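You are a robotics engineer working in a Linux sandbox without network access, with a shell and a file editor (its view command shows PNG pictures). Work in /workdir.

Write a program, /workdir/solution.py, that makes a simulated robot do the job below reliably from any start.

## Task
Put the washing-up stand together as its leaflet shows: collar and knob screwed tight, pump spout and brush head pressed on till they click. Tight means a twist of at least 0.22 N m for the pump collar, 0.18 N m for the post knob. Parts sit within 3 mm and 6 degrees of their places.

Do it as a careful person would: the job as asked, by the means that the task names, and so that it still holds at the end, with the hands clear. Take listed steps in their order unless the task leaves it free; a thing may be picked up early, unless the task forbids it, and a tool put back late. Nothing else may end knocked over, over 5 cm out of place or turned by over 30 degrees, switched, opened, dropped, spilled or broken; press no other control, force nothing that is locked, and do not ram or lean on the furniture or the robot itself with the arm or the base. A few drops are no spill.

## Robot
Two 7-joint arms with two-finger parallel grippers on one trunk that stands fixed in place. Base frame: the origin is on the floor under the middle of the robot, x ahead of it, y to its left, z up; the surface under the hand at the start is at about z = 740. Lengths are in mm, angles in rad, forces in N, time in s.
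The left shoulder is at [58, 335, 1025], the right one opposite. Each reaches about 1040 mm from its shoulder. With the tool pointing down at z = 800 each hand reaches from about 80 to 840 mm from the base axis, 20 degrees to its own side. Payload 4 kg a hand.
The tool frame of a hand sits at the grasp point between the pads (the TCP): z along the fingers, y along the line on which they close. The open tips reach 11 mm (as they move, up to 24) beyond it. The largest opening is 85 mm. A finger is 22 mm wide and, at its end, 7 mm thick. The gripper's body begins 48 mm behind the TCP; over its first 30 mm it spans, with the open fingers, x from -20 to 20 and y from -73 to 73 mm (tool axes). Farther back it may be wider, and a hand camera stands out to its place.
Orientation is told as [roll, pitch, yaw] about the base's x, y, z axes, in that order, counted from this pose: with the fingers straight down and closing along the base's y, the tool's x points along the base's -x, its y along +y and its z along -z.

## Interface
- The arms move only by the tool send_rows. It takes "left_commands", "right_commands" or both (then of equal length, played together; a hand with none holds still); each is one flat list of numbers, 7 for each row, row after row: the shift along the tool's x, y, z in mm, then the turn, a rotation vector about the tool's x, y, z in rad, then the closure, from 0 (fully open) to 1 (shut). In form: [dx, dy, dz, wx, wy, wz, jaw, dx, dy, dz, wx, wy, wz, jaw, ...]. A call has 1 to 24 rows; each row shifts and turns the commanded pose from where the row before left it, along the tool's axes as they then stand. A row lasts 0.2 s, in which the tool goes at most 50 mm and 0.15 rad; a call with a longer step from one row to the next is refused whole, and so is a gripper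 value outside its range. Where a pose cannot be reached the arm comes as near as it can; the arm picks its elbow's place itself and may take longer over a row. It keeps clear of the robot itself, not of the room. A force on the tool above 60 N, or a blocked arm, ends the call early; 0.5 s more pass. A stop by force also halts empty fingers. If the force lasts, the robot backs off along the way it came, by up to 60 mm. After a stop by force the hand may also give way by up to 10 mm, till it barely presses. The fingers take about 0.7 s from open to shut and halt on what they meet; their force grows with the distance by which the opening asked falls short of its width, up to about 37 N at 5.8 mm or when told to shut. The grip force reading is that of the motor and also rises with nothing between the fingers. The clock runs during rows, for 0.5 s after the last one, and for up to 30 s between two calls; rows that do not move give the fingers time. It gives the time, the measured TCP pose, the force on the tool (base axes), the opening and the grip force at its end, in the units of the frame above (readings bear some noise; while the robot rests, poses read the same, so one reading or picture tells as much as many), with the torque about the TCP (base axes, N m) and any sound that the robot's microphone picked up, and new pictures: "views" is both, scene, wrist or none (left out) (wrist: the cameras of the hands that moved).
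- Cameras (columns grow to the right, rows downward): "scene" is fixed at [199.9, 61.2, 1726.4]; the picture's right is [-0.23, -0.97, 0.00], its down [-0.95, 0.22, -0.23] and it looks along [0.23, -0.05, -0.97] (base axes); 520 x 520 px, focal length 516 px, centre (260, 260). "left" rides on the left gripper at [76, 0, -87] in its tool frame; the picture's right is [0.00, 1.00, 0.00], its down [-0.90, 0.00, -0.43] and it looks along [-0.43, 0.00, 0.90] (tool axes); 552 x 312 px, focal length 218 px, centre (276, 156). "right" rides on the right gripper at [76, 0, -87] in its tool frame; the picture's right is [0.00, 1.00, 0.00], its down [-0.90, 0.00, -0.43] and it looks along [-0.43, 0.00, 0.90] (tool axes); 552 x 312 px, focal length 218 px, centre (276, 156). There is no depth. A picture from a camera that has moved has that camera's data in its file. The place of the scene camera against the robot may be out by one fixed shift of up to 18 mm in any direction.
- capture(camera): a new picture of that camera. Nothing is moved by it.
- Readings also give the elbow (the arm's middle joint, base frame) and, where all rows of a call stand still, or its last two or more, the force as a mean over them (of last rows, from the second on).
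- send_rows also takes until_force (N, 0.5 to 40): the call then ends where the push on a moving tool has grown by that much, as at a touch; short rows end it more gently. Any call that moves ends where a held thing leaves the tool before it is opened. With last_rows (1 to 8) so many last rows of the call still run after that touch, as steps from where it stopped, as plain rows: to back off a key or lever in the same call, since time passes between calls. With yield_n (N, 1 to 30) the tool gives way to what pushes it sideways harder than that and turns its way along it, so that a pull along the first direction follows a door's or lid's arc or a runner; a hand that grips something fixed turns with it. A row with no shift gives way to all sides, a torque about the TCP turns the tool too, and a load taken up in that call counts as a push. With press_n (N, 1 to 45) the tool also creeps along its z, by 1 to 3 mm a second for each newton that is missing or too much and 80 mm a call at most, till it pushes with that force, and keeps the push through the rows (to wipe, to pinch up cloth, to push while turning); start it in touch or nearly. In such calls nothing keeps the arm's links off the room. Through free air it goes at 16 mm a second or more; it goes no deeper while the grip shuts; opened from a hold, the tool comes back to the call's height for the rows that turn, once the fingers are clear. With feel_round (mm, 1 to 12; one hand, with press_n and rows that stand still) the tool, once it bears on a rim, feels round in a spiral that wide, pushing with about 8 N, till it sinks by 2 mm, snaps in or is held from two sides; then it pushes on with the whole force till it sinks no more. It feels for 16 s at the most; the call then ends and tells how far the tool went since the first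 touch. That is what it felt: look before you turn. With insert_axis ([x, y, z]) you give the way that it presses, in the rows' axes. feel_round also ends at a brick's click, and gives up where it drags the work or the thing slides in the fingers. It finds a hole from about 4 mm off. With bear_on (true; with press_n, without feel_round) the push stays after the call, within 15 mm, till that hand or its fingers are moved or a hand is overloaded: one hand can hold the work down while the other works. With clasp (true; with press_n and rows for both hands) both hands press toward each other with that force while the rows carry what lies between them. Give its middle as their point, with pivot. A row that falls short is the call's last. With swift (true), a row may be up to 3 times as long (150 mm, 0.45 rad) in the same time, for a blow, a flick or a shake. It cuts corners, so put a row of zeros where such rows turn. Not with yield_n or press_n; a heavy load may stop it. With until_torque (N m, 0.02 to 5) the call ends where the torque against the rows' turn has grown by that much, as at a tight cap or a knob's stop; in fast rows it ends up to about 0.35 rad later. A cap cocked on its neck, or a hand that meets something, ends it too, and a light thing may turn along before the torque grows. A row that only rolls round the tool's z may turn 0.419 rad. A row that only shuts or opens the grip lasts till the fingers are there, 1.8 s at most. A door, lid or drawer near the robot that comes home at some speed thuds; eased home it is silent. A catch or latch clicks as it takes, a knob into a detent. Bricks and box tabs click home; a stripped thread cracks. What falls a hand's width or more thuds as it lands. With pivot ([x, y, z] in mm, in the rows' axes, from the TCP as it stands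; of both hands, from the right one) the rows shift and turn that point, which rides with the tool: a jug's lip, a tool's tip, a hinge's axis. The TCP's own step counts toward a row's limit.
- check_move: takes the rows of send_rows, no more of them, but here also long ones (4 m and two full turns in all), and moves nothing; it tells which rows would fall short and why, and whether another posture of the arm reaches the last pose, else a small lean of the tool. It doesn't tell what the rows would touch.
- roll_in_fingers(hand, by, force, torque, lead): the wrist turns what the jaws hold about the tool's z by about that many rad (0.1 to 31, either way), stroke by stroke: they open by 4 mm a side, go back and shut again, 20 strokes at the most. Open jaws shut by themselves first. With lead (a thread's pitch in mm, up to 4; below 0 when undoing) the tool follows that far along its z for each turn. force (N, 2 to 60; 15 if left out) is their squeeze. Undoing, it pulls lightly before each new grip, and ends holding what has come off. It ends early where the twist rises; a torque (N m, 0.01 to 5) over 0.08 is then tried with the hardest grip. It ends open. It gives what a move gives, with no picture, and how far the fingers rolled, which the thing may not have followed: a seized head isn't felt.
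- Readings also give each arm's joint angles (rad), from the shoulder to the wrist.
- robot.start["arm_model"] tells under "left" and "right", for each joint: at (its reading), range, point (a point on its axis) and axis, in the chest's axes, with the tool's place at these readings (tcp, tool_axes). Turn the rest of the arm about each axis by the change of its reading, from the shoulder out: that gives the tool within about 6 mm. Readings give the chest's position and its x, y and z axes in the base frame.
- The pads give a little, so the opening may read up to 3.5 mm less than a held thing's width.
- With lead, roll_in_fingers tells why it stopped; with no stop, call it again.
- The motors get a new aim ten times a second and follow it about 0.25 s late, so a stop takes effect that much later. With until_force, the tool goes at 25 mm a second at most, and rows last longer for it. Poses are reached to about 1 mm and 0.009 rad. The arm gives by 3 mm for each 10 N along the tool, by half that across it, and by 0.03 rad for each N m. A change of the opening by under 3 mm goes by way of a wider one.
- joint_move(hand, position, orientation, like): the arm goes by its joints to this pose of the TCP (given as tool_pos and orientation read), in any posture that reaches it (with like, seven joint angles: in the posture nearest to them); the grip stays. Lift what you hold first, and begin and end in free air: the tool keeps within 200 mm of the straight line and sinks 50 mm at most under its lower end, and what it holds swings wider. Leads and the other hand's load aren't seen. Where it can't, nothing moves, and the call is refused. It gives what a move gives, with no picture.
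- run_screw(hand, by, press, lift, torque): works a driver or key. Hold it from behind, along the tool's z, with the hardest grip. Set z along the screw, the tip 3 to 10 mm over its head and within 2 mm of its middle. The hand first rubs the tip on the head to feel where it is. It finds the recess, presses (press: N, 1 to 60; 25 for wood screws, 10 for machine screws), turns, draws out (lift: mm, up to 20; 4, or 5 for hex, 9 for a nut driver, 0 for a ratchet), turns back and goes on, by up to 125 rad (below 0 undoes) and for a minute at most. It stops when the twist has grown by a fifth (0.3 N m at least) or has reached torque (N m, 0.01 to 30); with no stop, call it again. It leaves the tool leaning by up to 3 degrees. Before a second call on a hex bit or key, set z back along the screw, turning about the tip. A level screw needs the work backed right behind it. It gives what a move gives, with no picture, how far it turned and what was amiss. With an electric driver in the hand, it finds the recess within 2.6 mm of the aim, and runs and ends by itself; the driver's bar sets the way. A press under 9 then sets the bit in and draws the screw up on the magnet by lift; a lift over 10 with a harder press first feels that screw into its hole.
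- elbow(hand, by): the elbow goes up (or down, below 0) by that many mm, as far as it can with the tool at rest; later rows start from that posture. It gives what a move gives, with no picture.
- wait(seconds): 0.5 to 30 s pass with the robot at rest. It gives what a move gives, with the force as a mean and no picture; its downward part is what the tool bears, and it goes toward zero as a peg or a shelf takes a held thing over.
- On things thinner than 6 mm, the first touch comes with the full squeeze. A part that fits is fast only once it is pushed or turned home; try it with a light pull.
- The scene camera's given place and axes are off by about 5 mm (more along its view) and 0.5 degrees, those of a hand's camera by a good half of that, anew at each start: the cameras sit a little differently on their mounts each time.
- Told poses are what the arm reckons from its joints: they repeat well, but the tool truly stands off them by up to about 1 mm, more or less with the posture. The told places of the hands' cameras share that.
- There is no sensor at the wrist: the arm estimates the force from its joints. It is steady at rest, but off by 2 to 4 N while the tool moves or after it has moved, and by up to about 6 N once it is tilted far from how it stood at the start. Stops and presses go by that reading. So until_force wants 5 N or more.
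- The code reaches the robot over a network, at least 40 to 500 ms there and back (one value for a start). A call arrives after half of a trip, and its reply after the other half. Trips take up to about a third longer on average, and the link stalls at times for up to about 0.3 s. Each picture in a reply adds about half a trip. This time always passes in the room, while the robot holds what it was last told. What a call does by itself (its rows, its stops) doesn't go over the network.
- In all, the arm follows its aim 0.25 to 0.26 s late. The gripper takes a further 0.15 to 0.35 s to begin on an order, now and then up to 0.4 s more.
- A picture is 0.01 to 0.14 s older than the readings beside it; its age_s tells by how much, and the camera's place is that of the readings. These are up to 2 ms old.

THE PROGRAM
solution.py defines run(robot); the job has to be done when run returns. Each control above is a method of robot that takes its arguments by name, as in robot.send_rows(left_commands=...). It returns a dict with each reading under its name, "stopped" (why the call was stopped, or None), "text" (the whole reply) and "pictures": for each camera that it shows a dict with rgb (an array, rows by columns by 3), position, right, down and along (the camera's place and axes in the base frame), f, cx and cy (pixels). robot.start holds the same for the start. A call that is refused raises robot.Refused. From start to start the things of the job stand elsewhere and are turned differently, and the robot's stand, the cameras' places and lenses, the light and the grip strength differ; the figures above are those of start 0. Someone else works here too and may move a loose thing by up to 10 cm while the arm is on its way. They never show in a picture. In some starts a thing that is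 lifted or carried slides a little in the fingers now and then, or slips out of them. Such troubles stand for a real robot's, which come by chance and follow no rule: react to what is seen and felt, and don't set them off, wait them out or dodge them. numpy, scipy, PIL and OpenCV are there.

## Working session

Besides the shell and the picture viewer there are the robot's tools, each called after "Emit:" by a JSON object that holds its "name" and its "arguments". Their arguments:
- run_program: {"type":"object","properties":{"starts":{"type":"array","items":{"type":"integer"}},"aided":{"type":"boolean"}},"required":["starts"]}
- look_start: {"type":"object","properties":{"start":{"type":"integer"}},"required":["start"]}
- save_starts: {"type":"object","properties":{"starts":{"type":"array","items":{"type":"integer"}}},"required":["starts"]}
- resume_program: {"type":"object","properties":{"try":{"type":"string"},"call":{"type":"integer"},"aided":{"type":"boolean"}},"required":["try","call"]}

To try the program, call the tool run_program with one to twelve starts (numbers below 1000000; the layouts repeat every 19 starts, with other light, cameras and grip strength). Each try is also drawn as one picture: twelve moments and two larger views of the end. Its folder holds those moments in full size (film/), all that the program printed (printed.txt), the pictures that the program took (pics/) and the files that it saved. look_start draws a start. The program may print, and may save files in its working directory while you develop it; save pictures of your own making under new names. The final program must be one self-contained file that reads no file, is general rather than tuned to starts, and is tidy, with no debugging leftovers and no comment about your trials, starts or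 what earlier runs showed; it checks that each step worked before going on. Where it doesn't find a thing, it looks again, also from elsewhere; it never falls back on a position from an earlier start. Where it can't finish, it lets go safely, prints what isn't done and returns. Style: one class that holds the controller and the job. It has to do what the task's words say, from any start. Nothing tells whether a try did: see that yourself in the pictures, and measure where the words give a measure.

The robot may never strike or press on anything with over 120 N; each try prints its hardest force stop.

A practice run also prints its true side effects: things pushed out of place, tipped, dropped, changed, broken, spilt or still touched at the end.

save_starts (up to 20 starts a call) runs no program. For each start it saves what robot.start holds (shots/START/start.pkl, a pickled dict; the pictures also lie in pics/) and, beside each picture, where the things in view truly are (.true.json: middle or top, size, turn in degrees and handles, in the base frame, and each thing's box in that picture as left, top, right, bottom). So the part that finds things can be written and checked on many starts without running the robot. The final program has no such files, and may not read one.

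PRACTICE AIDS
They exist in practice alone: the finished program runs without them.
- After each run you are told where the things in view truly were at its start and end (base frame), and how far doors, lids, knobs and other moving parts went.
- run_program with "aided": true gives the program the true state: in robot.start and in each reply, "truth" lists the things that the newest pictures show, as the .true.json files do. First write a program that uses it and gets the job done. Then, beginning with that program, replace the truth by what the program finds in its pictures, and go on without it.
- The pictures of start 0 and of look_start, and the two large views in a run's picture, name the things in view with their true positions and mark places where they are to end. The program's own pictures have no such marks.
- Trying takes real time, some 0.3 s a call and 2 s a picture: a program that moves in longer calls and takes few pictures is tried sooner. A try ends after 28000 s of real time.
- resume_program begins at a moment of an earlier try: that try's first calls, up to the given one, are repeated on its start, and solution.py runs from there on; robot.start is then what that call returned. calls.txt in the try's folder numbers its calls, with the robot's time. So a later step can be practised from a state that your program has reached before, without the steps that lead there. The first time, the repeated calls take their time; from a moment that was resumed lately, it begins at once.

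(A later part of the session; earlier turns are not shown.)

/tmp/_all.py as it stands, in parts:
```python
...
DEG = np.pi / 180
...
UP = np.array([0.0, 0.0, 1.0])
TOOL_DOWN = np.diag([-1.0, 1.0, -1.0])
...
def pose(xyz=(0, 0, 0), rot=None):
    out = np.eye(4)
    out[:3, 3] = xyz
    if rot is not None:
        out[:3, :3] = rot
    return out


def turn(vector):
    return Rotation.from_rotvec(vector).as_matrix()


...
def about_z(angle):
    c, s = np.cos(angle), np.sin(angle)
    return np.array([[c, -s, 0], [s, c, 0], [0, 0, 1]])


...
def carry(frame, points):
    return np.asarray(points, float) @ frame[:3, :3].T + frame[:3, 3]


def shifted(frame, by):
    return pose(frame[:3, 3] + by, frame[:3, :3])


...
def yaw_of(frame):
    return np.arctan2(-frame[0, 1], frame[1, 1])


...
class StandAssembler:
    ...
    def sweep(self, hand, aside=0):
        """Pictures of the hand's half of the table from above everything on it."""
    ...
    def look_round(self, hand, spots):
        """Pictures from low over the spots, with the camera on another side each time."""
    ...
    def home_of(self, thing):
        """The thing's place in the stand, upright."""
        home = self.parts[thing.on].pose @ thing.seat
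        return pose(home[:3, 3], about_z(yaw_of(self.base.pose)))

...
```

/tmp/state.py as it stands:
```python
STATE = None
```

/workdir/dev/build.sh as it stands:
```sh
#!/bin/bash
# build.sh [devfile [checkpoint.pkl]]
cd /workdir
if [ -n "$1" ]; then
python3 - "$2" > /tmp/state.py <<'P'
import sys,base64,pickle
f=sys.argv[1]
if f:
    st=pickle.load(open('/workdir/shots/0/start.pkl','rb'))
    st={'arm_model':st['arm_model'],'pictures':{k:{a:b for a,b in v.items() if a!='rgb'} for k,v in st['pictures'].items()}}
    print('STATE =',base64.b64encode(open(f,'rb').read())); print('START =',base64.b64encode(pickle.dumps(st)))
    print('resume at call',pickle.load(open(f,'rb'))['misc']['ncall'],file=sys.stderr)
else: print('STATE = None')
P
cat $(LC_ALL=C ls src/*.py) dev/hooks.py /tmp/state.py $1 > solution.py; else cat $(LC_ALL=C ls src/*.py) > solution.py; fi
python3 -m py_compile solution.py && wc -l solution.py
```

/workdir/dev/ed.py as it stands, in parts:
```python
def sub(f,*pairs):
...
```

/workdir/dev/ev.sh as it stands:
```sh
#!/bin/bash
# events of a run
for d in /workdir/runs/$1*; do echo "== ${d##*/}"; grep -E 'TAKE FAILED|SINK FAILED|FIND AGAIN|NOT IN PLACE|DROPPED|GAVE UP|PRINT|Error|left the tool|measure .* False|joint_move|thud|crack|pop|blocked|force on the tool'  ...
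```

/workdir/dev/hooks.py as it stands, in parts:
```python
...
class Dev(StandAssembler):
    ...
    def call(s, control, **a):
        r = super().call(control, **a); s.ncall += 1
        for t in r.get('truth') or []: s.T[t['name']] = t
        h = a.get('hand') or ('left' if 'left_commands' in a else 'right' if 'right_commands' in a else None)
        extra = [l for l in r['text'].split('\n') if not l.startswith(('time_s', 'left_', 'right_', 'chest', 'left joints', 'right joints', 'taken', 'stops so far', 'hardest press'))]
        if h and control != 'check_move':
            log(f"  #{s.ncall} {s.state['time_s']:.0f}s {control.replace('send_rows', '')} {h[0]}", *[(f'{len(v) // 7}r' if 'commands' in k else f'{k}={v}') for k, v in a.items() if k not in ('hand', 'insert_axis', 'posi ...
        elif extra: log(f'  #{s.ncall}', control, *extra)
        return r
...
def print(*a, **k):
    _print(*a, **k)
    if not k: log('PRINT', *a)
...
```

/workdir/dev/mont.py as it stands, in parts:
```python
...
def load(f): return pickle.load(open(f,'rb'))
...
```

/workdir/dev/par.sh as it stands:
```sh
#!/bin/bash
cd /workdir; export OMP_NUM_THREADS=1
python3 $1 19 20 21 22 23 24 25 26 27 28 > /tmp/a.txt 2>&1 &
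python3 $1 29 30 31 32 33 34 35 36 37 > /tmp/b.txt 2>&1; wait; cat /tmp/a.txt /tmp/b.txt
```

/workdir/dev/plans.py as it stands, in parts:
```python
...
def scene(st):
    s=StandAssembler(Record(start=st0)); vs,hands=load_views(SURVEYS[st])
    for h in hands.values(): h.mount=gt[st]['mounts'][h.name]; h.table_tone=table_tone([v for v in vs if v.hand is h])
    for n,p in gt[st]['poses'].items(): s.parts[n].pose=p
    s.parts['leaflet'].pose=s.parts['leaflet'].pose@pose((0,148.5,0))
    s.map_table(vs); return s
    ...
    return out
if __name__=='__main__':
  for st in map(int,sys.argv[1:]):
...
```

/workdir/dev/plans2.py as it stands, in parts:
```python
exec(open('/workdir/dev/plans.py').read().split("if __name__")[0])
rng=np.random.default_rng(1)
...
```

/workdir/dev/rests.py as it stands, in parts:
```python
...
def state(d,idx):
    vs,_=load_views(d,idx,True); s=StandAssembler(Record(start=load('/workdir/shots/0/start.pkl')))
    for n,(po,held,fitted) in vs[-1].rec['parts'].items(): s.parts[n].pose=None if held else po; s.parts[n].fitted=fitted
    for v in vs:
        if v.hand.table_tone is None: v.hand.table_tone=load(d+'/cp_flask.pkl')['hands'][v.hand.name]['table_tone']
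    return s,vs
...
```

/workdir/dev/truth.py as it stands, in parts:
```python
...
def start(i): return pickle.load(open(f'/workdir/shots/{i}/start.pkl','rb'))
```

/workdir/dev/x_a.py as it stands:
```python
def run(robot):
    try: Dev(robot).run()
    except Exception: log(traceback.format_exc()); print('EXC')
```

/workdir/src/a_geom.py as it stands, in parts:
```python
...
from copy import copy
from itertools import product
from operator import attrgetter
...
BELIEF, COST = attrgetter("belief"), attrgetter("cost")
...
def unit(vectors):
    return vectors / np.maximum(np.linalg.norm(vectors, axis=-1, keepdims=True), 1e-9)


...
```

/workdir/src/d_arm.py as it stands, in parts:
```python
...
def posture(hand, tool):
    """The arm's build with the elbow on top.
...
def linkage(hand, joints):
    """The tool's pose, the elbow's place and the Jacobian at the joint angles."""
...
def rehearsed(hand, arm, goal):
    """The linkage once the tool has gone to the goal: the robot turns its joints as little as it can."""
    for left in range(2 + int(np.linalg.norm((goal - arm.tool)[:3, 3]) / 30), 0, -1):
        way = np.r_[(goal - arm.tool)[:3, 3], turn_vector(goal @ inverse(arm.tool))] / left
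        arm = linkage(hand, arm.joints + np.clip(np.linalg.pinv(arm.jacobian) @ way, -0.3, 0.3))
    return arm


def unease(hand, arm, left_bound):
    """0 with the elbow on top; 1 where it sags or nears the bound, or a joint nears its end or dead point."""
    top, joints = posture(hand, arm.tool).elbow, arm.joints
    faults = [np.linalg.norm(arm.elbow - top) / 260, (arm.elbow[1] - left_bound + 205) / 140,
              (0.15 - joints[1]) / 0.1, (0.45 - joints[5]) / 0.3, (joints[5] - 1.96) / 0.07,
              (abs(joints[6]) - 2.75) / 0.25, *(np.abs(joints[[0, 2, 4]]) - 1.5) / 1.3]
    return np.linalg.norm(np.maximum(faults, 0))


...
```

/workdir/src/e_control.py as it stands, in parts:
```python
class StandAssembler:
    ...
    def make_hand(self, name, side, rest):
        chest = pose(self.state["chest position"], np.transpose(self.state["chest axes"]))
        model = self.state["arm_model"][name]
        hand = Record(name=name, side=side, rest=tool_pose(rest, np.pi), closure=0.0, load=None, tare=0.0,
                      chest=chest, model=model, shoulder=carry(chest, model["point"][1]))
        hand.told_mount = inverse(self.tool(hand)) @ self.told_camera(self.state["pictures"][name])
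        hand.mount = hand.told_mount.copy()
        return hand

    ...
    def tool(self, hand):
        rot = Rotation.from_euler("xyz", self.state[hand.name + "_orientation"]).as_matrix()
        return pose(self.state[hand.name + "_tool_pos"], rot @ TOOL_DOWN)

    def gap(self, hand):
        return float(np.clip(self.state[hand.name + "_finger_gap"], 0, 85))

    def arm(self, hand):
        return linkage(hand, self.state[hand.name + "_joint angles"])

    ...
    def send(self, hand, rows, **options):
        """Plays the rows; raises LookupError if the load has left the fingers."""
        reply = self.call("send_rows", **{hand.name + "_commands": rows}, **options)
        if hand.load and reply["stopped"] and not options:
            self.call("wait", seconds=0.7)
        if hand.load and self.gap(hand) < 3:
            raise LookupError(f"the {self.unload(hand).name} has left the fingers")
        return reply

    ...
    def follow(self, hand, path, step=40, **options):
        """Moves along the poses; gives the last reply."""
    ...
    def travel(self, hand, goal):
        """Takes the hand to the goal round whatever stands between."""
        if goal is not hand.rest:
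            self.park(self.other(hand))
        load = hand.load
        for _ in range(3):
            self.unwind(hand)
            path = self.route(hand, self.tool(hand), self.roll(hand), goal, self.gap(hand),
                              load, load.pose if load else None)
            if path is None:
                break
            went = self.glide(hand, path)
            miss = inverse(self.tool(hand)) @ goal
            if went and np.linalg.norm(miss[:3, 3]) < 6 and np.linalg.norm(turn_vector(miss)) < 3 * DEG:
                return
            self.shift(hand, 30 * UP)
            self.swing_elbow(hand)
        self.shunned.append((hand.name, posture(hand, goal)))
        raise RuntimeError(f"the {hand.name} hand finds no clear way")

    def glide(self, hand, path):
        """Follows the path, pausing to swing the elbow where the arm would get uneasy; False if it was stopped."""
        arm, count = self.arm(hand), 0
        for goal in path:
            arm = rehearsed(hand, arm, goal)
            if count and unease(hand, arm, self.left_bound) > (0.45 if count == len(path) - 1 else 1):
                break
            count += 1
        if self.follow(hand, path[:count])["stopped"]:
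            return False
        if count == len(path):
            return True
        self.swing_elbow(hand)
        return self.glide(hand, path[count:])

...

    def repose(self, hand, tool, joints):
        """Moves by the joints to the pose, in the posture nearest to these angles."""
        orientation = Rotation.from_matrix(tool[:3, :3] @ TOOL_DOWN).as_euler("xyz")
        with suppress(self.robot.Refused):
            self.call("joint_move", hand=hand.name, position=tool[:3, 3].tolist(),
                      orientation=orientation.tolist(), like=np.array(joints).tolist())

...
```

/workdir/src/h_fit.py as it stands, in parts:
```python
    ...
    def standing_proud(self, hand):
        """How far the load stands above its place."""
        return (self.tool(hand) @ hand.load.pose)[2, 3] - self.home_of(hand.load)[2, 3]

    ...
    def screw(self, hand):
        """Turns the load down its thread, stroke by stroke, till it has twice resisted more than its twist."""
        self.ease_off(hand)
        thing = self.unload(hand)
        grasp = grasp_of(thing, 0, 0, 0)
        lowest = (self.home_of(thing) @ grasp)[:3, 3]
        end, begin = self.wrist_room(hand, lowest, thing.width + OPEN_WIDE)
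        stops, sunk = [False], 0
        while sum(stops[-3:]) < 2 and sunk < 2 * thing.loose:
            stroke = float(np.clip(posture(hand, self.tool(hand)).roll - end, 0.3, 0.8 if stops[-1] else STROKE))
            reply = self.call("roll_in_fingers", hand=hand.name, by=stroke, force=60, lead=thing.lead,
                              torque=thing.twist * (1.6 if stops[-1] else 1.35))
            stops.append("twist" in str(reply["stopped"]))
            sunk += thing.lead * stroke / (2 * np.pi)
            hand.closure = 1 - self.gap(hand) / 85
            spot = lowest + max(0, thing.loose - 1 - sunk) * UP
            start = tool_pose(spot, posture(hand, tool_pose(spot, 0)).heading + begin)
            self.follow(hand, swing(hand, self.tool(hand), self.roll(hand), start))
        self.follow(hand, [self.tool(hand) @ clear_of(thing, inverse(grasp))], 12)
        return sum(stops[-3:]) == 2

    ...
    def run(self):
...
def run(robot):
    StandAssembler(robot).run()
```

```bash
cd /workdir && cat > dev/mock.py <<'P'
# kinematic smoke test of the whole job (no pictures): python3 dev/mock.py 19 20 ...
_n=__name__; __name__='x'; exec(open('/workdir/dev/plans.py').read()); __name__=_n
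class Refused(Exception): pass
class Mock(StandAssembler):
    def setup(s):
        s.A={h.name:s.arm(h) for h in (s.left,s.right)}; s.n={}; s.maxel=0; s.maxu=0; s.lim=0; s.notes=[]; s.target=None
        for h in (s.left,s.right): s.put(h)
    def put(s,h):
        a=s.A[h.name]; n=h.name
        s.state.update({n+'_tool_pos':a.tool[:3,3].copy(),n+'_orientation':Rotation.from_matrix(a.tool[:3,:3]@TOOL_DOWN).as_euler('xyz'),n+'_joint angles':a.joints,n+'_elbow':a.elbow})
    def go(s,h,g):
        a=s.A[h.name]=rehearsed(h,s.A[h.name],g)
        if sum(s.n.values())>12: s.maxel=max(s.maxel,a.elbow[1]); s.maxu=max(s.maxu,unease(h,a,s.left_bound))
        r=np.array(h.model['range']); s.lim+=bool(((a.joints<r[:,0])|(a.joints>r[:,1])).any())
    def call(s,c,**a):
        s.n[c]=s.n.get(c,0)+1; stopped=None
        if c=='send_rows':
            h=s.left if 'left_commands' in a else s.right; g=s.tool(h)
            for r in np.reshape(a[h.name+'_commands'],(-1,7)):
                assert np.linalg.norm(r[:3])<=50 and np.linalg.norm(r[3:6])<=.15
                g=g@pose(r[:3],turn(r[3:6])); s.go(h,g)
            t=h.load or s.target
            s.state[h.name+'_finger_gap']=max(85*(1-r[6]),t.width if t and r[6]==1 else 0)
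            if 'press_n' in a and h.load and np.linalg.norm((g@h.load.pose-s.home_of(h.load))[:2,3])<5:
                s.go(h,shifted(g,-(s.standing_proud(h)-h.load.loose)*UP)); s.clicked=a['press_n']>12; s.turned=0
            s.put(h)
        if c=='joint_move':
            h=getattr(s,a['hand']); s.A[h.name]=linkage(h,a['like']); g=pose(a['position'],Rotation.from_euler('xyz',a['orientation']).as_matrix()@TOOL_DOWN); s.go(h,g); s.go(h,g); s.put(h)
        if c=='roll_in_fingers':
            h=getattr(s,a['hand']); g=s.tool(h)
            for k in range(1,21): s.go(h,g@pose(rot=about_z(a['by']*k/20)))
            s.turned+=a['by']*a['lead']/2/np.pi; stopped='twist' if s.turned>6.5 else None; s.state[h.name+'_finger_gap']=50; s.put(h)
        return {**s.state,'stopped':stopped,'text':''}
    def look(s,h): return Record(hand=h,tool=s.tool(h))
    def measure(s,*a): return True
    def notice_changes(s,*a): return False
    def find_again(s,t,h): s.notes.append('find '+t.name)
    def survey(s):
        for h in (s.left,s.right): s.sweep(h)
    def calibrate(s,h): s.look_round(h,carry(s.base.pose,[(-30,0,90),(30,0,90)]*2))
    def take(s,t,p): s.target=t; return super().take(t,p)
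def mock(st,shot=None):
    o=scene(st); s=Mock(Record(start=load(f'/workdir/shots/{st%19 if shot is None else shot}/start.pkl'),Refused=Refused))
    s.parts,s.base,s.bare,s.foreign,s.left_bound=o.parts,o.base,o.bare,o.foreign,o.left_bound; s.setup(); return s
if __name__=='__main__':
  for st in map(int,sys.argv[1:]):
    t0=time.time(); s=mock(st,51 if st==32 else None); s.run(); print(st,s.n,'el',round(s.maxel),'bound',round(s.left_bound),'u',round(s.maxu,1),'lim',s.lim,s.notes,round(time.time()-t0),flush=True)
P
dev/par.sh dev/mock.py | grep -v 'is assembled'
```

```text
19 {'send_rows': 251, 'joint_move': 31, 'roll_in_fingers': 28} el 327 bound 460 u 0.9 lim 0 [] 20
20 {'send_rows': 254, 'joint_move': 55, 'roll_in_fingers': 27} el 327 bound 460 u 1.0 lim 0 [] 23
21 {'send_rows': 261, 'joint_move': 55, 'roll_in_fingers': 28} el 326 bound 460 u 0.9 lim 0 [] 23
22 {'send_rows': 251, 'joint_move': 47, 'roll_in_fingers': 28} el 379 bound 460 u 1.2 lim 0 [] 16
23 {'send_rows': 253, 'joint_move': 45, 'roll_in_fingers': 28} el 383 bound 460 u 1.0 lim 0 [] 18
24 {'send_rows': 250, 'joint_move': 23, 'roll_in_fingers': 28} el 332 bound 460 u 1.0 lim 0 [] 15
25 {'send_rows': 260, 'joint_move': 56, 'roll_in_fingers': 28} el 354 bound 460 u 1.0 lim 0 [] 19
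26 {'send_rows': 243, 'joint_move': 32, 'roll_in_fingers': 28} el 393 bound 460 u 1.0 lim 0 [] 16
27 {'send_rows': 271, 'joint_move': 90, 'roll_in_fingers': 28} el 400 bound 460 u 1.3 lim 0 [] 21
28 {'send_rows': 272, 'joint_move': 64, 'roll_in_fingers': 28} el 362 bound 460 u 1.3 lim 0 [] 24
29 {'send_rows': 257, 'joint_move': 73, 'roll_in_fingers': 28} el 448 bound 460 u 1.5 lim 0 [] 21
30 {'send_rows': 243, 'joint_move': 22, 'roll_in_fingers': 28} el 351 bound 460 u 0.9 lim 0 [] 21
31 {'send_rows': 241, 'joint_move': 12, 'roll_in_fingers': 28} el 325 bound 460 u 0.9 lim 0 [] 21
32 {'send_rows': 272, 'joint_move': 67, 'roll_in_fingers': 28} el 474 bound 572 u 7.1 lim 0 [] 22
33 {'send_rows': 247, 'joint_move': 42, 'roll_in_fingers': 28} el 337 bound 460 u 0.9 lim 0 [] 19
34 {'send_rows': 251, 'joint_move': 44, 'roll_in_fingers': 28} el 337 bound 460 u 1.0 lim 0 [] 20
35 {'send_rows': 267, 'joint_move': 73, 'roll_in_fingers': 28} el 366 bound 460 u 1.3 lim 0 [] 20
36 {'send_rows': 256, 'joint_move': 58, 'roll_in_fingers': 28} el 387 bound 502 u 1.0 lim 0 [] 22
37 {'send_rows': 257, 'joint_move': 70, 'roll_in_fingers': 28} el 362 bound 460 u 1.4 lim 0 [] 17
```

```bash
cd /workdir && cat > /tmp/m2.py <<'P'
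_m=__name__; __name__='x'; exec(open('/workdir/dev/mock.py').read())
oc=Mock.call
def call(s,c,**a):
    s.maxel=s.maxu=0; r=oc(s,c,**a); h=getattr(s,a.get('hand') or ('left' if 'left_commands' in a else 'right')); A=s.A[h.name]
    s.L.append((s.maxel>395 or s.maxu>1.25,f"{sum(s.n.values())} {c[:5]} {h.name[0]} {len(a.get(h.name+'_commands',[]))//7}r {s.target and s.target.name} {A.tool[:3,3].round()} y{yaw_of(A.tool)/DEG:.0f} j{A.joints.round(1)} el{A.elbow[1]:.0f} top{posture(h,A.tool).elbow[1]:.0f} u{unease(h,A,s.left_bound):.2f} max {s.maxel:.0f} {s.maxu:.1f}"))
    return r
Mock.call=call
for st in map(int,sys.argv[1:]):
    s=mock(st,51 if st==32 else None); s.L=[]; s.run(); f=np.array([l[0] for l in s.L]); f=np.convolve(f,[1,1,1,1,0],'same')>0
    print(st,*[' '.join(l[1].split()) for l,k in zip(s.L,f) if k][:14],sep='\n')
P
python3 /tmp/m2.py 29 27 32 37
```

```text
The stand is assembled.
29
290 send_ l 1r knob [333. 319. 988.] y174 j[-1.2 0.1 -1.3 2. 0.1 1.1 0. ] el354 top336 u1.09 max 354 1.1
291 joint l 0r knob [333. 319. 988.] y174 j[-1.3 0.1 -1.4 2. 0.1 1.1 -0.1] el375 top336 u0.92 max 375 0.9
292 send_ l 5r knob [332. 319. 804.] y174 j[-0.5 0.5 -0.7 2.4 0.8 0.5 -0.8] el441 top325 u1.41 max 448 1.5
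293 send_ l 1r knob [332. 319. 804.] y174 j[-0.5 0.5 -0.7 2.4 0.8 0.5 -0.8] el441 top325 u1.41 max 441 1.4
294 joint l 0r knob [332. 319. 804.] y174 j[-0.4 0.5 -0.6 2.4 0.7 0.5 -0.7] el422 top325 u1.25 max 422 1.3
295 joint l 0r knob [332. 319. 804.] y174 j[-0.3 0.5 -0.4 2.4 0.5 0.4 -0.5] el390 top325 u1.01 max 390 1.0
The stand is assembled.
27
11 send_ l 1r None [ 434. 328. 1094.] y0 j[-0.9 0.4 -1.3 1.5 0.4 1.5 2.7] el465 top333 u1.59 max 0 0.0
12 joint l 0r None [ 434. 328. 1094.] y0 j[-0.9 0.3 -1.2 1.5 0.3 1.5 2.8] el440 top333 u1.40 max 0 0.0
13 joint l 0r None [ 434. 328. 1094.] y0 j[-0.7 0.2 -0.9 1.5 0.2 1.5 2.9] el400 top333 u1.29 max 400 1.3
14 send_ l 1r None [ 434. 326. 1093.] y5 j[-0.7 0.2 -0.9 1.5 0.2 1.5 2.8] el398 top332 u1.12 max 398 1.1
15 send_ l 1r None [ 434. 324. 1092.] y9 j[-0.7 0.2 -0.9 1.5 0.2 1.5 2.8] el396 top332 u1.04 max 396 1.0
16 send_ l 1r None [ 434. 322. 1092.] y14 j[-0.7 0.2 -0.9 1.5 0.2 1.5 2.7] el394 top331 u1.02 max 394 1.0
The stand is assembled.
32
125 send_ l 3r insert [434. -14. 790.] y-19 j[ 0.9 0.7 -0.1 2.2 2.3 0.6 0.3] el110 top93 u0.62 max 110 0.7
126 send_ l 19r insert [467. 114. 975.] y21 j[ 0.5 0.4 -0. 1.6 0.1 1.1 2.2] el259 top250 u0.04 max 259 0.5
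127 send_ l 19r insert [512. 290. 975.] y93 j[-0.3 0.5 0.1 1.7 -0.8 1.3 2.2] el397 top405 u0.22 max 397 0.2
128 send_ l 6r insert [548. 227. 975.] y93 j[-0.2 0.6 0.1 1.6 -0.8 1.3 2.1] el373 top377 u0.05 max 397 0.2
129 send_ l 3r insert [548. 227. 961.] y93 j[-0.2 0.6 0.1 1.6 -0.8 1.2 2.1] el375 top379 u0.06 max 375 0.1
132 send_ l 15r insert [548. 227. 875.] y93 j[-0.2 0.7 0. 1.7 -0.9 1.1 2.3] el388 top389 u0.15 max 388 0.2
133 send_ l 1r insert [548. 227. 875.] y93 j[-0.2 0.7 0. 1.7 -0.9 1.1 2.3] el388 top389 u0.15 max 388 0.2
134 send_ l 4r insert [546. 256. 906.] y93 j[-0.2 0.7 0.1 1.7 -0.8 1.2 2.3] el395 top400 u0.21 max 395 0.2
135 send_ l 5r insert [506. 253. 906.] y93 j[-0.2 0.6 0.1 1.8 -0.8 1.1 2.3] el395 top399 u0.20 max 395 0.2
136 send_ l 5r insert [546. 256. 906.] y93 j[-0.2 0.7 0.1 1.7 -0.8 1.2 2.3] el395 top400 u0.21 max 395 0.2
137 send_ r 1r handle [ 380. -520. 1200.] y180 j[-0.1 0.2 0.6 1.2 -0.1 1.8 0.6] el-341 top-365 u0.11 max 0 0.1
176 send_ l 7r collar [ 323. 215. 1040.] y125 j[-1.1 0.1 -1.6 1.9 0.1 1.3 0.5] el367 top336 u0.53 max 378 0.5
177 joint l 0r collar [ 323. 215. 1040.] y125 j[-1.1 0.1 -1.6 1.9 0.2 1.3 0.4] el384 top336 u0.26 max 384 0.3
178 send_ l 6r collar [323. 215. 801.] y125 j[-0.1 0.6 -0.7 2.3 0.8 0.5 -0.3] el370 top257 u0.49 max 408 0.6
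The stand is assembled.
37
290 send_ l 1r knob [ 392. 360. 1200.] y177 j[ 1.1 0.1 1.3 1.3 -0.1 1.8 0.3] el293 top337 u0.59 max 293 0.6
291 joint l 0r knob [ 392. 360. 1200.] y177 j[ 1.1 0.1 1.5 1.3 -0.1 1.8 0.3] el274 top337 u0.29 max 274 0.3
292 send_ l 1r knob [ 382. 356. 1177.] y176 j[ 1.4 0. 1.6 1.4 -0. 1.7 0.2] el318 top336 u1.40 max 318 1.4
293 joint l 0r knob [ 382. 356. 1177.] y176 j[ 1.4 0.2 1.7 1.4 -0.2 1.7 0.4] el264 top336 u0.33 max 264 0.3
```

```bash
cd /workdir && python3 - <<'P'
import sys; sys.path.insert(0,'dev')
from ed import sub
sub('src/e_control.py',
('            self.swing_elbow(hand)\n        self.shunned','            self.swing_elbow(hand, [])\n        self.shunned'),
(('    def glide(','    def repose('),'''    def outlook(self, hand, arm, path):
        """The arm's unease at each pose of the path."""
        arms = accumulate(path, lambda before, goal: rehearsed(hand, before, goal), initial=arm)
        return np.array([unease(hand, later, self.left_bound) for later in arms])

    def glide(self, hand, path):
        """Follows the path, pausing to swing the elbow where the arm would get uneasy; False if it was stopped."""
        while True:
            ahead = self.outlook(hand, self.arm(hand), path)[1:]
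            back = (self.tool(hand) - path[0])[:3, 3]
            if ahead[0] > 1 and np.linalg.norm(back) > 50:
                path, count = [shifted(path[0], back / 2)] + path, 1
            else:
                ahead[-1] *= 2  # the work at the goal needs room to spare
                count = max(1, np.argmax(np.append(ahead, 2) > 1))
            stopped, path = self.follow(hand, path[:count])["stopped"], path[count:]
            if stopped or not path:
                return not stopped
            self.swing_elbow(hand, path[:4])

    def swing_elbow(self, hand, path):
        """Takes the arm to the easiest posture for the path, in steps so small that the tool hardly stirs."""
        tool, now = self.tool(hand), self.arm(hand)
        best = Record(cost=self.outlook(hand, now, path).mean() - 0.15, arms=[])
        for sense in (-1, 1):
            arms = list(self_motion(hand, now, sense))
            for count in range(1, len(arms) + 1):
                cost = self.outlook(hand, arms[count - 1], path).mean() + 0.005 * count
                best = min(best, Record(cost=cost, arms=arms[:count]), key=COST)
        for arm in reversed(best.arms[::-3]):
            self.repose(hand, tool, arm.joints)

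'''))
sub('src/a_geom.py',('from itertools import product','from itertools import accumulate, product'))
sub('src/d_arm.py',('def unease(','''def self_motion(hand, arm, sense):
    """The postures that follow one another as the elbow swings one way with the tool at rest."""
    tool, way = arm.tool, sense * np.linalg.svd(arm.jacobian)[2][-1]
    for _ in range(30):
        after = rehearsed(hand, linkage(hand, arm.joints + 0.16 * way), tool)
        way, arm = unit(after.joints - arm.joints), after
        if np.any((np.abs(arm.joints) > np.max(hand.model["range"], axis=1) - 0.01) & (way * arm.joints > 0)):
            return
        yield arm


def unease('''))
sub('dev/mock.py',("s.A[h.name]=linkage(h,a['like']);","s.dev=max(getattr(s,'dev',0),np.linalg.norm((linkage(h,(s.A[h.name].joints+a['like'])/2).tool-s.A[h.name].tool)[:3,3])); s.A[h.name]=linkage(h,a['like']);"),("'lim',s.lim,","'lim',s.lim,'dev',round(s.dev,1),"))
P
python3 --version; dev/par.sh dev/mock.py | grep -v 'is assembled'
```

```text
Python 3.13.15
19 {'send_rows': 248, 'joint_move': 20, 'roll_in_fingers': 28} el 325 bound 460 u 0.9 lim 0 dev 4.0 [] 22
20 {'send_rows': 246, 'joint_move': 40, 'roll_in_fingers': 27} el 326 bound 460 u 0.9 lim 0 dev 4.3 [] 22
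21 {'send_rows': 257, 'joint_move': 44, 'roll_in_fingers': 28} el 334 bound 460 u 1.0 lim 0 dev 4.2 [] 22
22 {'send_rows': 249, 'joint_move': 39, 'roll_in_fingers': 28} el 378 bound 460 u 1.0 lim 0 dev 4.1 [] 17
23 {'send_rows': 252, 'joint_move': 33, 'roll_in_fingers': 28} el 352 bound 460 u 1.0 lim 0 dev 4.5 [] 21
24 {'send_rows': 247, 'joint_move': 23, 'roll_in_fingers': 28} el 351 bound 460 u 1.0 lim 0 dev 4.5 [] 19
25 {'send_rows': 251, 'joint_move': 30, 'roll_in_fingers': 28} el 347 bound 460 u 1.0 lim 0 dev 3.5 [] 20
26 {'send_rows': 240, 'joint_move': 27, 'roll_in_fingers': 28} el 391 bound 460 u 1.0 lim 0 dev 4.0 [] 18
27 {'send_rows': 258, 'joint_move': 73, 'roll_in_fingers': 28} el 364 bound 460 u 1.0 lim 0 dev 3.7 [] 25
28 {'send_rows': 256, 'joint_move': 58, 'roll_in_fingers': 28} el 330 bound 460 u 1.0 lim 0 dev 4.1 [] 25
29 {'send_rows': 247, 'joint_move': 51, 'roll_in_fingers': 28} el 326 bound 460 u 1.0 lim 0 dev 4.0 [] 24
30 {'send_rows': 241, 'joint_move': 11, 'roll_in_fingers': 28} el 347 bound 460 u 0.9 lim 0 dev 4.3 [] 21
31 {'send_rows': 240, 'joint_move': 9, 'roll_in_fingers': 28} el 327 bound 460 u 0.9 lim 0 dev 3.8 [] 19
32 {'send_rows': 263, 'joint_move': 57, 'roll_in_fingers': 28} el 483 bound 572 u 1.7 lim 0 dev 116.7 [] 21
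33 {'send_rows': 246, 'joint_move': 29, 'roll_in_fingers': 28} el 341 bound 460 u 1.0 lim 0 dev 4.5 [] 23
34 {'send_rows': 244, 'joint_move': 24, 'roll_in_fingers': 28} el 376 bound 460 u 1.0 lim 0 dev 4.4 [] 22
35 {'send_rows': 259, 'joint_move': 62, 'roll_in_fingers': 28} el 364 bound 460 u 1.0 lim 0 dev 4.5 [] 23
36 {'send_rows': 249, 'joint_move': 40, 'roll_in_fingers': 28} el 388 bound 502 u 1.0 lim 0 dev 4.3 [] 24
37 {'send_rows': 249, 'joint_move': 45, 'roll_in_fingers': 28} el 361 bound 460 u 1.0 lim 0 dev 3.7 [] 18
```

```bash
cd /workdir && dev/build.sh dev/x_a.py
```

```text
1766 solution.py
```

Emit:
{"name": "run_program", "arguments": {"starts": [51,81,82,83,84,86,92,94], "aided": true}}

```text
start 51: the program ran to its end; ended at 1404 s after 558 calls; force stops 0; side effects: none; picture: runs/026_start51/film.png
truly, at the start (base frame, mm): stand base middle [566.0, 133.0, 753.0], turned -86.0 degrees; soap flask middle [567.0, 349.0, 787.0], turned -1.0 degrees; pump insert middle [482.0, -32.0, 750.0], turned -105.0 degrees; sponge grid middle [301.0, 252.0, 748.0], turned 83.0 degrees; brush pot middle [445.0, -107.0, 761.0], turned 149.0 degrees; brush handle middle [452.0, -176.0, 801.0], turned -144.0 degrees; square post middle [549.0, -131.0, 867.0], turned -95.0 degrees; cloth bar middle [334.0, 33.0, 753.0], turned -120.0 degrees; pump collar middle [387.0, 180.0, 748.0], turned -167.0 degrees; pump spout middle [464.0, 486.0, 752.0], turned -34.0 degrees; brush head middle [299.0, -85.0, 758.0], turned -4.0 degrees; post knob middle [311.0, 345.0, 749.0], turned -179.0 degrees; packing block middle [551.0, -103.0, 775.0], turned -95.0 degrees; link piece middle [595.0, -195.0, 747.0], turned -90.0 degrees; power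 block middle [665.0, -197.0, 751.0], turned -90.0 degrees
truly, at the end (base frame, mm): stand base middle [565.0, 133.0, 753.0], turned -86.0 degrees; soap flask middle [548.0, 217.0, 799.0], turned 5.0 degrees; sponge grid middle [541.0, 132.0, 768.0], turned 94.0 degrees; brush pot middle [558.0, 47.0, 773.0], turned 149.0 degrees; brush handle middle [558.0, 47.0, 820.0], turned -85.0 degrees; square post middle [601.0, 135.0, 843.0], turned -87.0 degrees; cloth bar middle [601.0, 135.0, 929.0], turned -88.0 degrees; pump collar middle [548.0, 217.0, 844.0], turned -116.0 degrees; pump spout middle [535.0, 216.0, 876.0], turned -87.0 degrees; brush head middle [558.0, 48.0, 888.0], turned 29.0 degrees; post knob middle [601.0, 135.0, 937.0], turned 68.0 degrees
The stand is assembled.

start 81: the program ran to its end; ended at 1248 s after 549 calls; force stops 0; side effects: none; picture: runs/026_start81/film.png
truly, at the start (base frame, mm): stand base middle [540.0, 38.0, 753.0], turned -91.0 degrees; soap flask middle [611.0, 289.0, 787.0], turned 168.0 degrees; pump insert middle [527.0, -157.0, 798.0], turned -103.0 degrees; sponge grid middle [357.0, 193.0, 748.0], turned 103.0 degrees; brush pot middle [663.0, 20.0, 761.0], turned 85.0 degrees; brush handle middle [387.0, -12.0, 801.0], turned -18.0 degrees; square post middle [514.0, -212.0, 867.0], turned -103.0 degrees; cloth bar middle [376.0, -176.0, 753.0], turned 90.0 degrees; pump collar middle [660.0, 182.0, 748.0], turned 73.0 degrees; pump spout middle [387.0, 93.0, 752.0], turned 85.0 degrees; brush head middle [645.0, -176.0, 758.0], turned 123.0 degrees; post knob middle [466.0, 324.0, 749.0], turned 164.0 degrees; packing block middle [520.0, -184.0, 775.0], turned -103.0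 degrees; link piece middle [645.0, -295.0, 747.0], turned -90.0 degrees; stand leaflet middle [828.0, 81.0, 873.0], turned -86.0 degrees; power block middle [715.0, -297.0, 751.0], turned -90.0 degrees
truly, at the end (base frame, mm): stand base middle [540.0, 38.0, 753.0], turned -91.0 degrees; soap flask middle [529.0, 124.0, 799.0], turned 180.0 degrees; sponge grid middle [516.0, 39.0, 768.0], turned 89.0 degrees; brush pot middle [525.0, -47.0, 773.0], turned 75.0 degrees; brush handle middle [525.0, -47.0, 820.0], turned -29.0 degrees; square post middle [576.0, 38.0, 843.0], turned -3.0 degrees; cloth bar middle [576.0, 38.0, 929.0], turned 87.0 degrees; pump collar middle [529.0, 124.0, 844.0], turned 96.0 degrees; pump spout middle [517.0, 124.0, 876.0], turned -92.0 degrees; brush head middle [525.0, -48.0, 888.0], turned 147.0 degrees; post knob middle [576.0, 38.0, 937.0], turned 61.0 degrees
The stand is assembled.

start 82: the program ran to its end; ended at 1451 s after 600 calls; force stops 0; side effects: none; picture: runs/026_start82/film.png
truly, at the start (base frame, mm): stand base middle [431.0, 43.0, 753.0], turned -92.0 degrees; soap flask middle [553.0, 339.0, 787.0], turned 87.0 degrees; pump insert middle [524.0, -129.0, 750.0], turned -60.0 degrees; sponge grid middle [395.0, 342.0, 748.0], turned 151.0 degrees; brush pot middle [342.0, -203.0, 761.0], turned -71.0 degrees; brush handle middle [554.0, 97.0, 801.0], turned 77.0 degrees; square post middle [474.0, -237.0, 867.0], turned -101.0 degrees; cloth bar middle [262.0, -192.0, 753.0], turned 95.0 degrees; pump collar middle [315.0, 136.0, 748.0], turned 171.0 degrees; pump spout middle [346.0, 218.0, 752.0], turned -6.0 degrees; brush head middle [301.0, 52.0, 758.0], turned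 30.0 degrees; post knob middle [432.0, 249.0, 749.0], turned -172.0 degrees; packing block middle [479.0, -210.0, 775.0], turned -101.0 degrees; stand leaflet middle [715.0, 41.0, 873.0], turned -93.0 degrees; link piece middle [545.0, -295.0, 747.0], turned -90.0 degrees; power block middle [615.0, -297.0, 751.0], turned -90.0 degrees
truly, at the end (base frame, mm): stand base middle [431.0, 43.0, 753.0], turned -92.0 degrees; soap flask middle [422.0, 129.0, 799.0], turned 89.0 degrees; sponge grid middle [408.0, 44.0, 768.0], turned 88.0 degrees; brush pot middle [415.0, -42.0, 773.0], turned 6.0 degrees; brush handle middle [416.0, -42.0, 820.0], turned 55.0 degrees; square post middle [467.0, 42.0, 843.0], turned -4.0 degrees; cloth bar middle [467.0, 42.0, 929.0], turned 86.0 degrees; pump collar middle [422.0, 129.0, 844.0], turned -155.0 degrees; pump spout middle [410.0, 128.0, 876.0], turned -91.0 degrees; brush head middle [416.0, -42.0, 888.0], turned 78.0 degrees; post knob middle [467.0, 42.0, 937.0], turned 119.0 degrees
The stand is assembled.

start 83: the program ran to its end; ended at 1166 s after 498 calls; force stops 0; side effects: none; picture: runs/026_start83/film.png
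truly, at the start (base frame, mm): stand base middle [427.0, 79.0, 753.0], turned -88.0 degrees; soap flask middle [563.0, 63.0, 787.0], turned -161.0 degrees; pump insert middle [548.0, -72.0, 750.0], turned -21.0 degrees; sponge grid middle [548.0, 319.0, 748.0], turned -88.0 degrees; brush pot middle [316.0, -87.0, 761.0], turned 157.0 degrees; brush handle middle [324.0, 60.0, 801.0], turned -120.0 degrees; square post middle [495.0, -148.0, 867.0], turned -108.0 degrees; cloth bar middle [368.0, 299.0, 753.0], turned -93.0 degrees; pump collar middle [280.0, 210.0, 748.0], turned 91.0 degrees; pump spout middle [285.0, 118.0, 752.0], turned 100.0 degrees; brush head middle [397.0, -320.0, 758.0], turned -153.0 degrees; post knob middle [293.0, -175.0, 749.0], turned -33.0 degrees; packing block middle [504.0, -121.0, 775.0], turned -108.0 degrees; link piece middle [545.0, -295.0, 747.0], turned -90.0 degrees; power block middle [615.0, -297.0, 751.0], turned -90.0 degrees; stand leaflet middle [734.0, 56.0, 873.0], turned -97.0 degrees
truly, at the end (base frame, mm): stand base middle [427.0, 79.0, 753.0], turned -88.0 degrees; soap flask middle [412.0, 164.0, 799.0], turned -177.0 degrees; sponge grid middle [403.0, 78.0, 768.0], turned -88.0 degrees; brush pot middle [416.0, -7.0, 773.0], turned -155.0 degrees; brush handle middle [417.0, -6.0, 820.0], turned -111.0 degrees; square post middle [463.0, 80.0, 843.0], turned -90.0 degrees; cloth bar middle [462.0, 80.0, 929.0], turned 90.0 degrees; pump collar middle [412.0, 164.0, 844.0], turned 126.0 degrees; pump spout middle [400.0, 163.0, 876.0], turned -89.0 degrees; brush head middle [417.0, -6.0, 888.0], turned -119.0 degrees; post knob middle [463.0, 80.0, 937.0], turned -71.0 degrees
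The stand is assembled.

start 84: the program ran to its end; ended at 1381 s after 628 calls; force stops 0; side effects: none; picture: runs/026_start84/film.png
truly, at the start (base frame, mm): stand base middle [422.0, 124.0, 753.0], turned -91.0 degrees; soap flask middle [548.0, 79.0, 787.0], turned 131.0 degrees; pump insert middle [563.0, -98.0, 798.0], turned -87.0 degrees; sponge grid middle [300.0, 340.0, 748.0], turned -132.0 degrees; brush pot middle [278.0, 120.0, 761.0], turned -34.0 degrees; brush handle middle [370.0, -141.0, 801.0], turned 107.0 degrees; square post middle [565.0, -154.0, 867.0], turned -87.0 degrees; cloth bar middle [280.0, -94.0, 753.0], turned 62.0 degrees; pump collar middle [561.0, 253.0, 748.0], turned 172.0 degrees; pump spout middle [550.0, 314.0, 752.0], turned -106.0 degrees; brush head middle [443.0, -194.0, 758.0], turned 104.0 degrees; post knob middle [271.0, 227.0, 749.0], turned 104.0 degrees; packing block middle [564.0, -126.0, 775.0], turned -87.0 degrees
truly, at the end (base frame, mm): stand base middle [422.0, 124.0, 753.0], turned -91.0 degrees; soap flask middle [412.0, 209.0, 799.0], turned -180.0 degrees; sponge grid middle [398.0, 124.0, 768.0], turned 89.0 degrees; brush pot middle [407.0, 39.0, 773.0], turned -47.0 degrees; brush handle middle [407.0, 39.0, 820.0], turned 126.0 degrees; square post middle [458.0, 123.0, 843.0], turned -3.0 degrees; cloth bar middle [458.0, 123.0, 929.0], turned 87.0 degrees; pump collar middle [412.0, 209.0, 844.0], turned -143.0 degrees; pump spout middle [400.0, 209.0, 876.0], turned -90.0 degrees; brush head middle [407.0, 39.0, 888.0], turned 95.0 degrees; post knob middle [458.0, 123.0, 937.0], turned 83.0 degrees
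The stand is assembled.

start 86: the program ran to its end; ended at 1209 s after 533 calls; force stops 0; side effects: none; picture: runs/026_start86/film.png
truly, at the start (base frame, mm): stand base middle [450.0, 55.0, 753.0], turned -88.0 degrees; soap flask middle [246.0, 15.0, 787.0], turned 78.0 degrees; pump insert middle [466.0, -195.0, 798.0], turned -95.0 degrees; sponge grid middle [257.0, 146.0, 748.0], turned -88.0 degrees; brush pot middle [331.0, 76.0, 761.0], turned 141.0 degrees; brush handle middle [295.0, -250.0, 801.0], turned 25.0 degrees; square post middle [462.0, -251.0, 867.0], turned -95.0 degrees; cloth bar middle [316.0, -135.0, 753.0], turned 13.0 degrees; pump collar middle [591.0, 299.0, 748.0], turned -70.0 degrees; pump spout middle [433.0, 269.0, 752.0], turned -144.0 degrees; brush head middle [430.0, -324.0, 758.0], turned 107.0 degrees; post knob middle [401.0, 343.0, 749.0], turned -63.0 degrees; stand leaflet middle [701.0, -29.0, 873.0], turned -85.0 degrees; packing block middle [464.0, -223.0, 775.0], turned -95.0 degrees; link piece middle [545.0, -295.0, 747.0], turned -90.0 degrees; power block middle [615.0, -297.0, 751.0], turned -90.0 degrees
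truly, at the end (base frame, mm): stand base middle [450.0, 55.0, 753.0], turned -88.0 degrees; soap flask middle [435.0, 139.0, 799.0], turned 93.0 degrees; sponge grid middle [425.0, 53.0, 768.0], turned -88.0 degrees; brush pot middle [440.0, -31.0, 773.0], turned -163.0 degrees; brush handle middle [440.0, -31.0, 820.0], turned 48.0 degrees; square post middle [486.0, 56.0, 843.0], turned 3.0 degrees; cloth bar middle [486.0, 56.0, 929.0], turned -88.0 degrees; pump collar middle [435.0, 139.0, 844.0], turned -89.0 degrees; pump spout middle [423.0, 139.0, 876.0], turned -88.0 degrees; brush head middle [440.0, -31.0, 888.0], turned -150.0 degrees; post knob middle [486.0, 56.0, 937.0], turned -156.0 degrees
The stand is assembled.

start 92: the program ran to its end; ended at 1268 s after 560 calls; force stops 0; side effects: none; picture: runs/026_start92/film.png
truly, at the start (base frame, mm): stand base middle [520.0, 29.0, 753.0], turned -63.0 degrees; soap flask middle [578.0, 246.0, 787.0], turned -132.0 degrees; pump insert middle [605.0, -172.0, 798.0], turned -82.0 degrees; sponge grid middle [311.0, 131.0, 748.0], turned -91.0 degrees; brush pot middle [311.0, -178.0, 761.0], turned -89.0 degrees; brush handle middle [346.0, -263.0, 801.0], turned -31.0 degrees; square post middle [613.0, -227.0, 867.0], turned -82.0 degrees; cloth bar middle [314.0, -11.0, 753.0], turned -60.0 degrees; pump collar middle [479.0, 251.0, 748.0], turned -132.0 degrees; pump spout middle [305.0, 227.0, 752.0], turned 25.0 degrees; brush head middle [526.0, -180.0, 758.0], turned -127.0 degrees; post knob middle [413.0, 265.0, 749.0], turned -77.0 degrees; packing block middle [609.0, -200.0, 775.0], turned -82.0 degrees; link piece middle [595.0, -295.0, 747.0],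 turned -90.0 degrees; power block middle [665.0, -297.0, 751.0], turned -90.0 degrees; stand leaflet middle [767.0, -1.0, 873.0], turned -90.0 degrees
truly, at the end (base frame, mm): stand base middle [520.0, 29.0, 753.0], turned -63.0 degrees; soap flask middle [471.0, 99.0, 799.0], turned -153.0 degrees; sponge grid middle [499.0, 19.0, 768.0], turned -63.0 degrees; brush pot middle [547.0, -53.0, 773.0], turned -94.0 degrees; brush handle middle [547.0, -53.0, 820.0], turned -15.0 degrees; square post middle [552.0, 46.0, 843.0], turned -65.0 degrees; cloth bar middle [552.0, 46.0, 929.0], turned -65.0 degrees; pump collar middle [471.0, 99.0, 844.0], turned 179.0 degrees; pump spout middle [460.0, 95.0, 876.0], turned -64.0 degrees; brush head middle [547.0, -53.0, 888.0], turned -116.0 degrees; post knob middle [552.0, 46.0, 937.0], turned -138.0 degrees
The stand is assembled.

start 94: the program ran to its end; ended at 1171 s after 521 calls; force stops 0; side effects: none; picture: runs/026_start94/film.png
truly, at the start (base frame, mm): stand base middle [429.0, 60.0, 753.0], turned -93.0 degrees; soap flask middle [551.0, 77.0, 787.0], turned 122.0 degrees; pump insert middle [528.0, -130.0, 750.0], turned 176.0 degrees; sponge grid middle [332.0, 267.0, 748.0], turned -21.0 degrees; brush pot middle [321.0, -275.0, 761.0], turned 157.0 degrees; brush handle middle [604.0, -238.0, 801.0], turned -108.0 degrees; square post middle [461.0, -262.0, 867.0], turned -80.0 degrees; cloth bar middle [325.0, -8.0, 753.0], turned -83.0 degrees; pump collar middle [288.0, 156.0, 748.0], turned -39.0 degrees; pump spout middle [538.0, 340.0, 752.0], turned 124.0 degrees; brush head middle [356.0, -155.0, 758.0], turned 124.0 degrees; post knob middle [371.0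, 343.0, 749.0], turned 156.0 degrees; packing block middle [455.0, -234.0, 775.0], turned -80.0 degrees; stand leaflet middle [706.0, 31.0, 873.0], turned -88.0 degrees; link piece middle [545.0, -295.0, 747.0], turned -90.0 degrees; power block middle [615.0, -297.0, 751.0], turned -90.0 degrees
truly, at the end (base frame, mm): stand base middle [429.0, 59.0, 753.0], turned -93.0 degrees; soap flask middle [421.0, 145.0, 799.0], turned 179.0 degrees; sponge grid middle [406.0, 60.0, 768.0], turned -93.0 degrees; brush pot middle [412.0, -24.0, 773.0], turned 170.0 degrees; brush handle middle [413.0, -24.0, 820.0], turned -71.0 degrees; square post middle [465.0, 58.0, 843.0], turned -4.0 degrees; cloth bar middle [465.0, 58.0, 929.0], turned -95.0 degrees; pump collar middle [421.0, 145.0, 844.0], turned -4.0 degrees; pump spout middle [409.0, 145.0, 876.0], turned -93.0 degrees; brush head middle [413.0, -24.0, 888.0], turned 136.0 degrees; post knob middle [465.0, 58.0, 937.0], turned 55.0 degrees
The stand is assembled.
```

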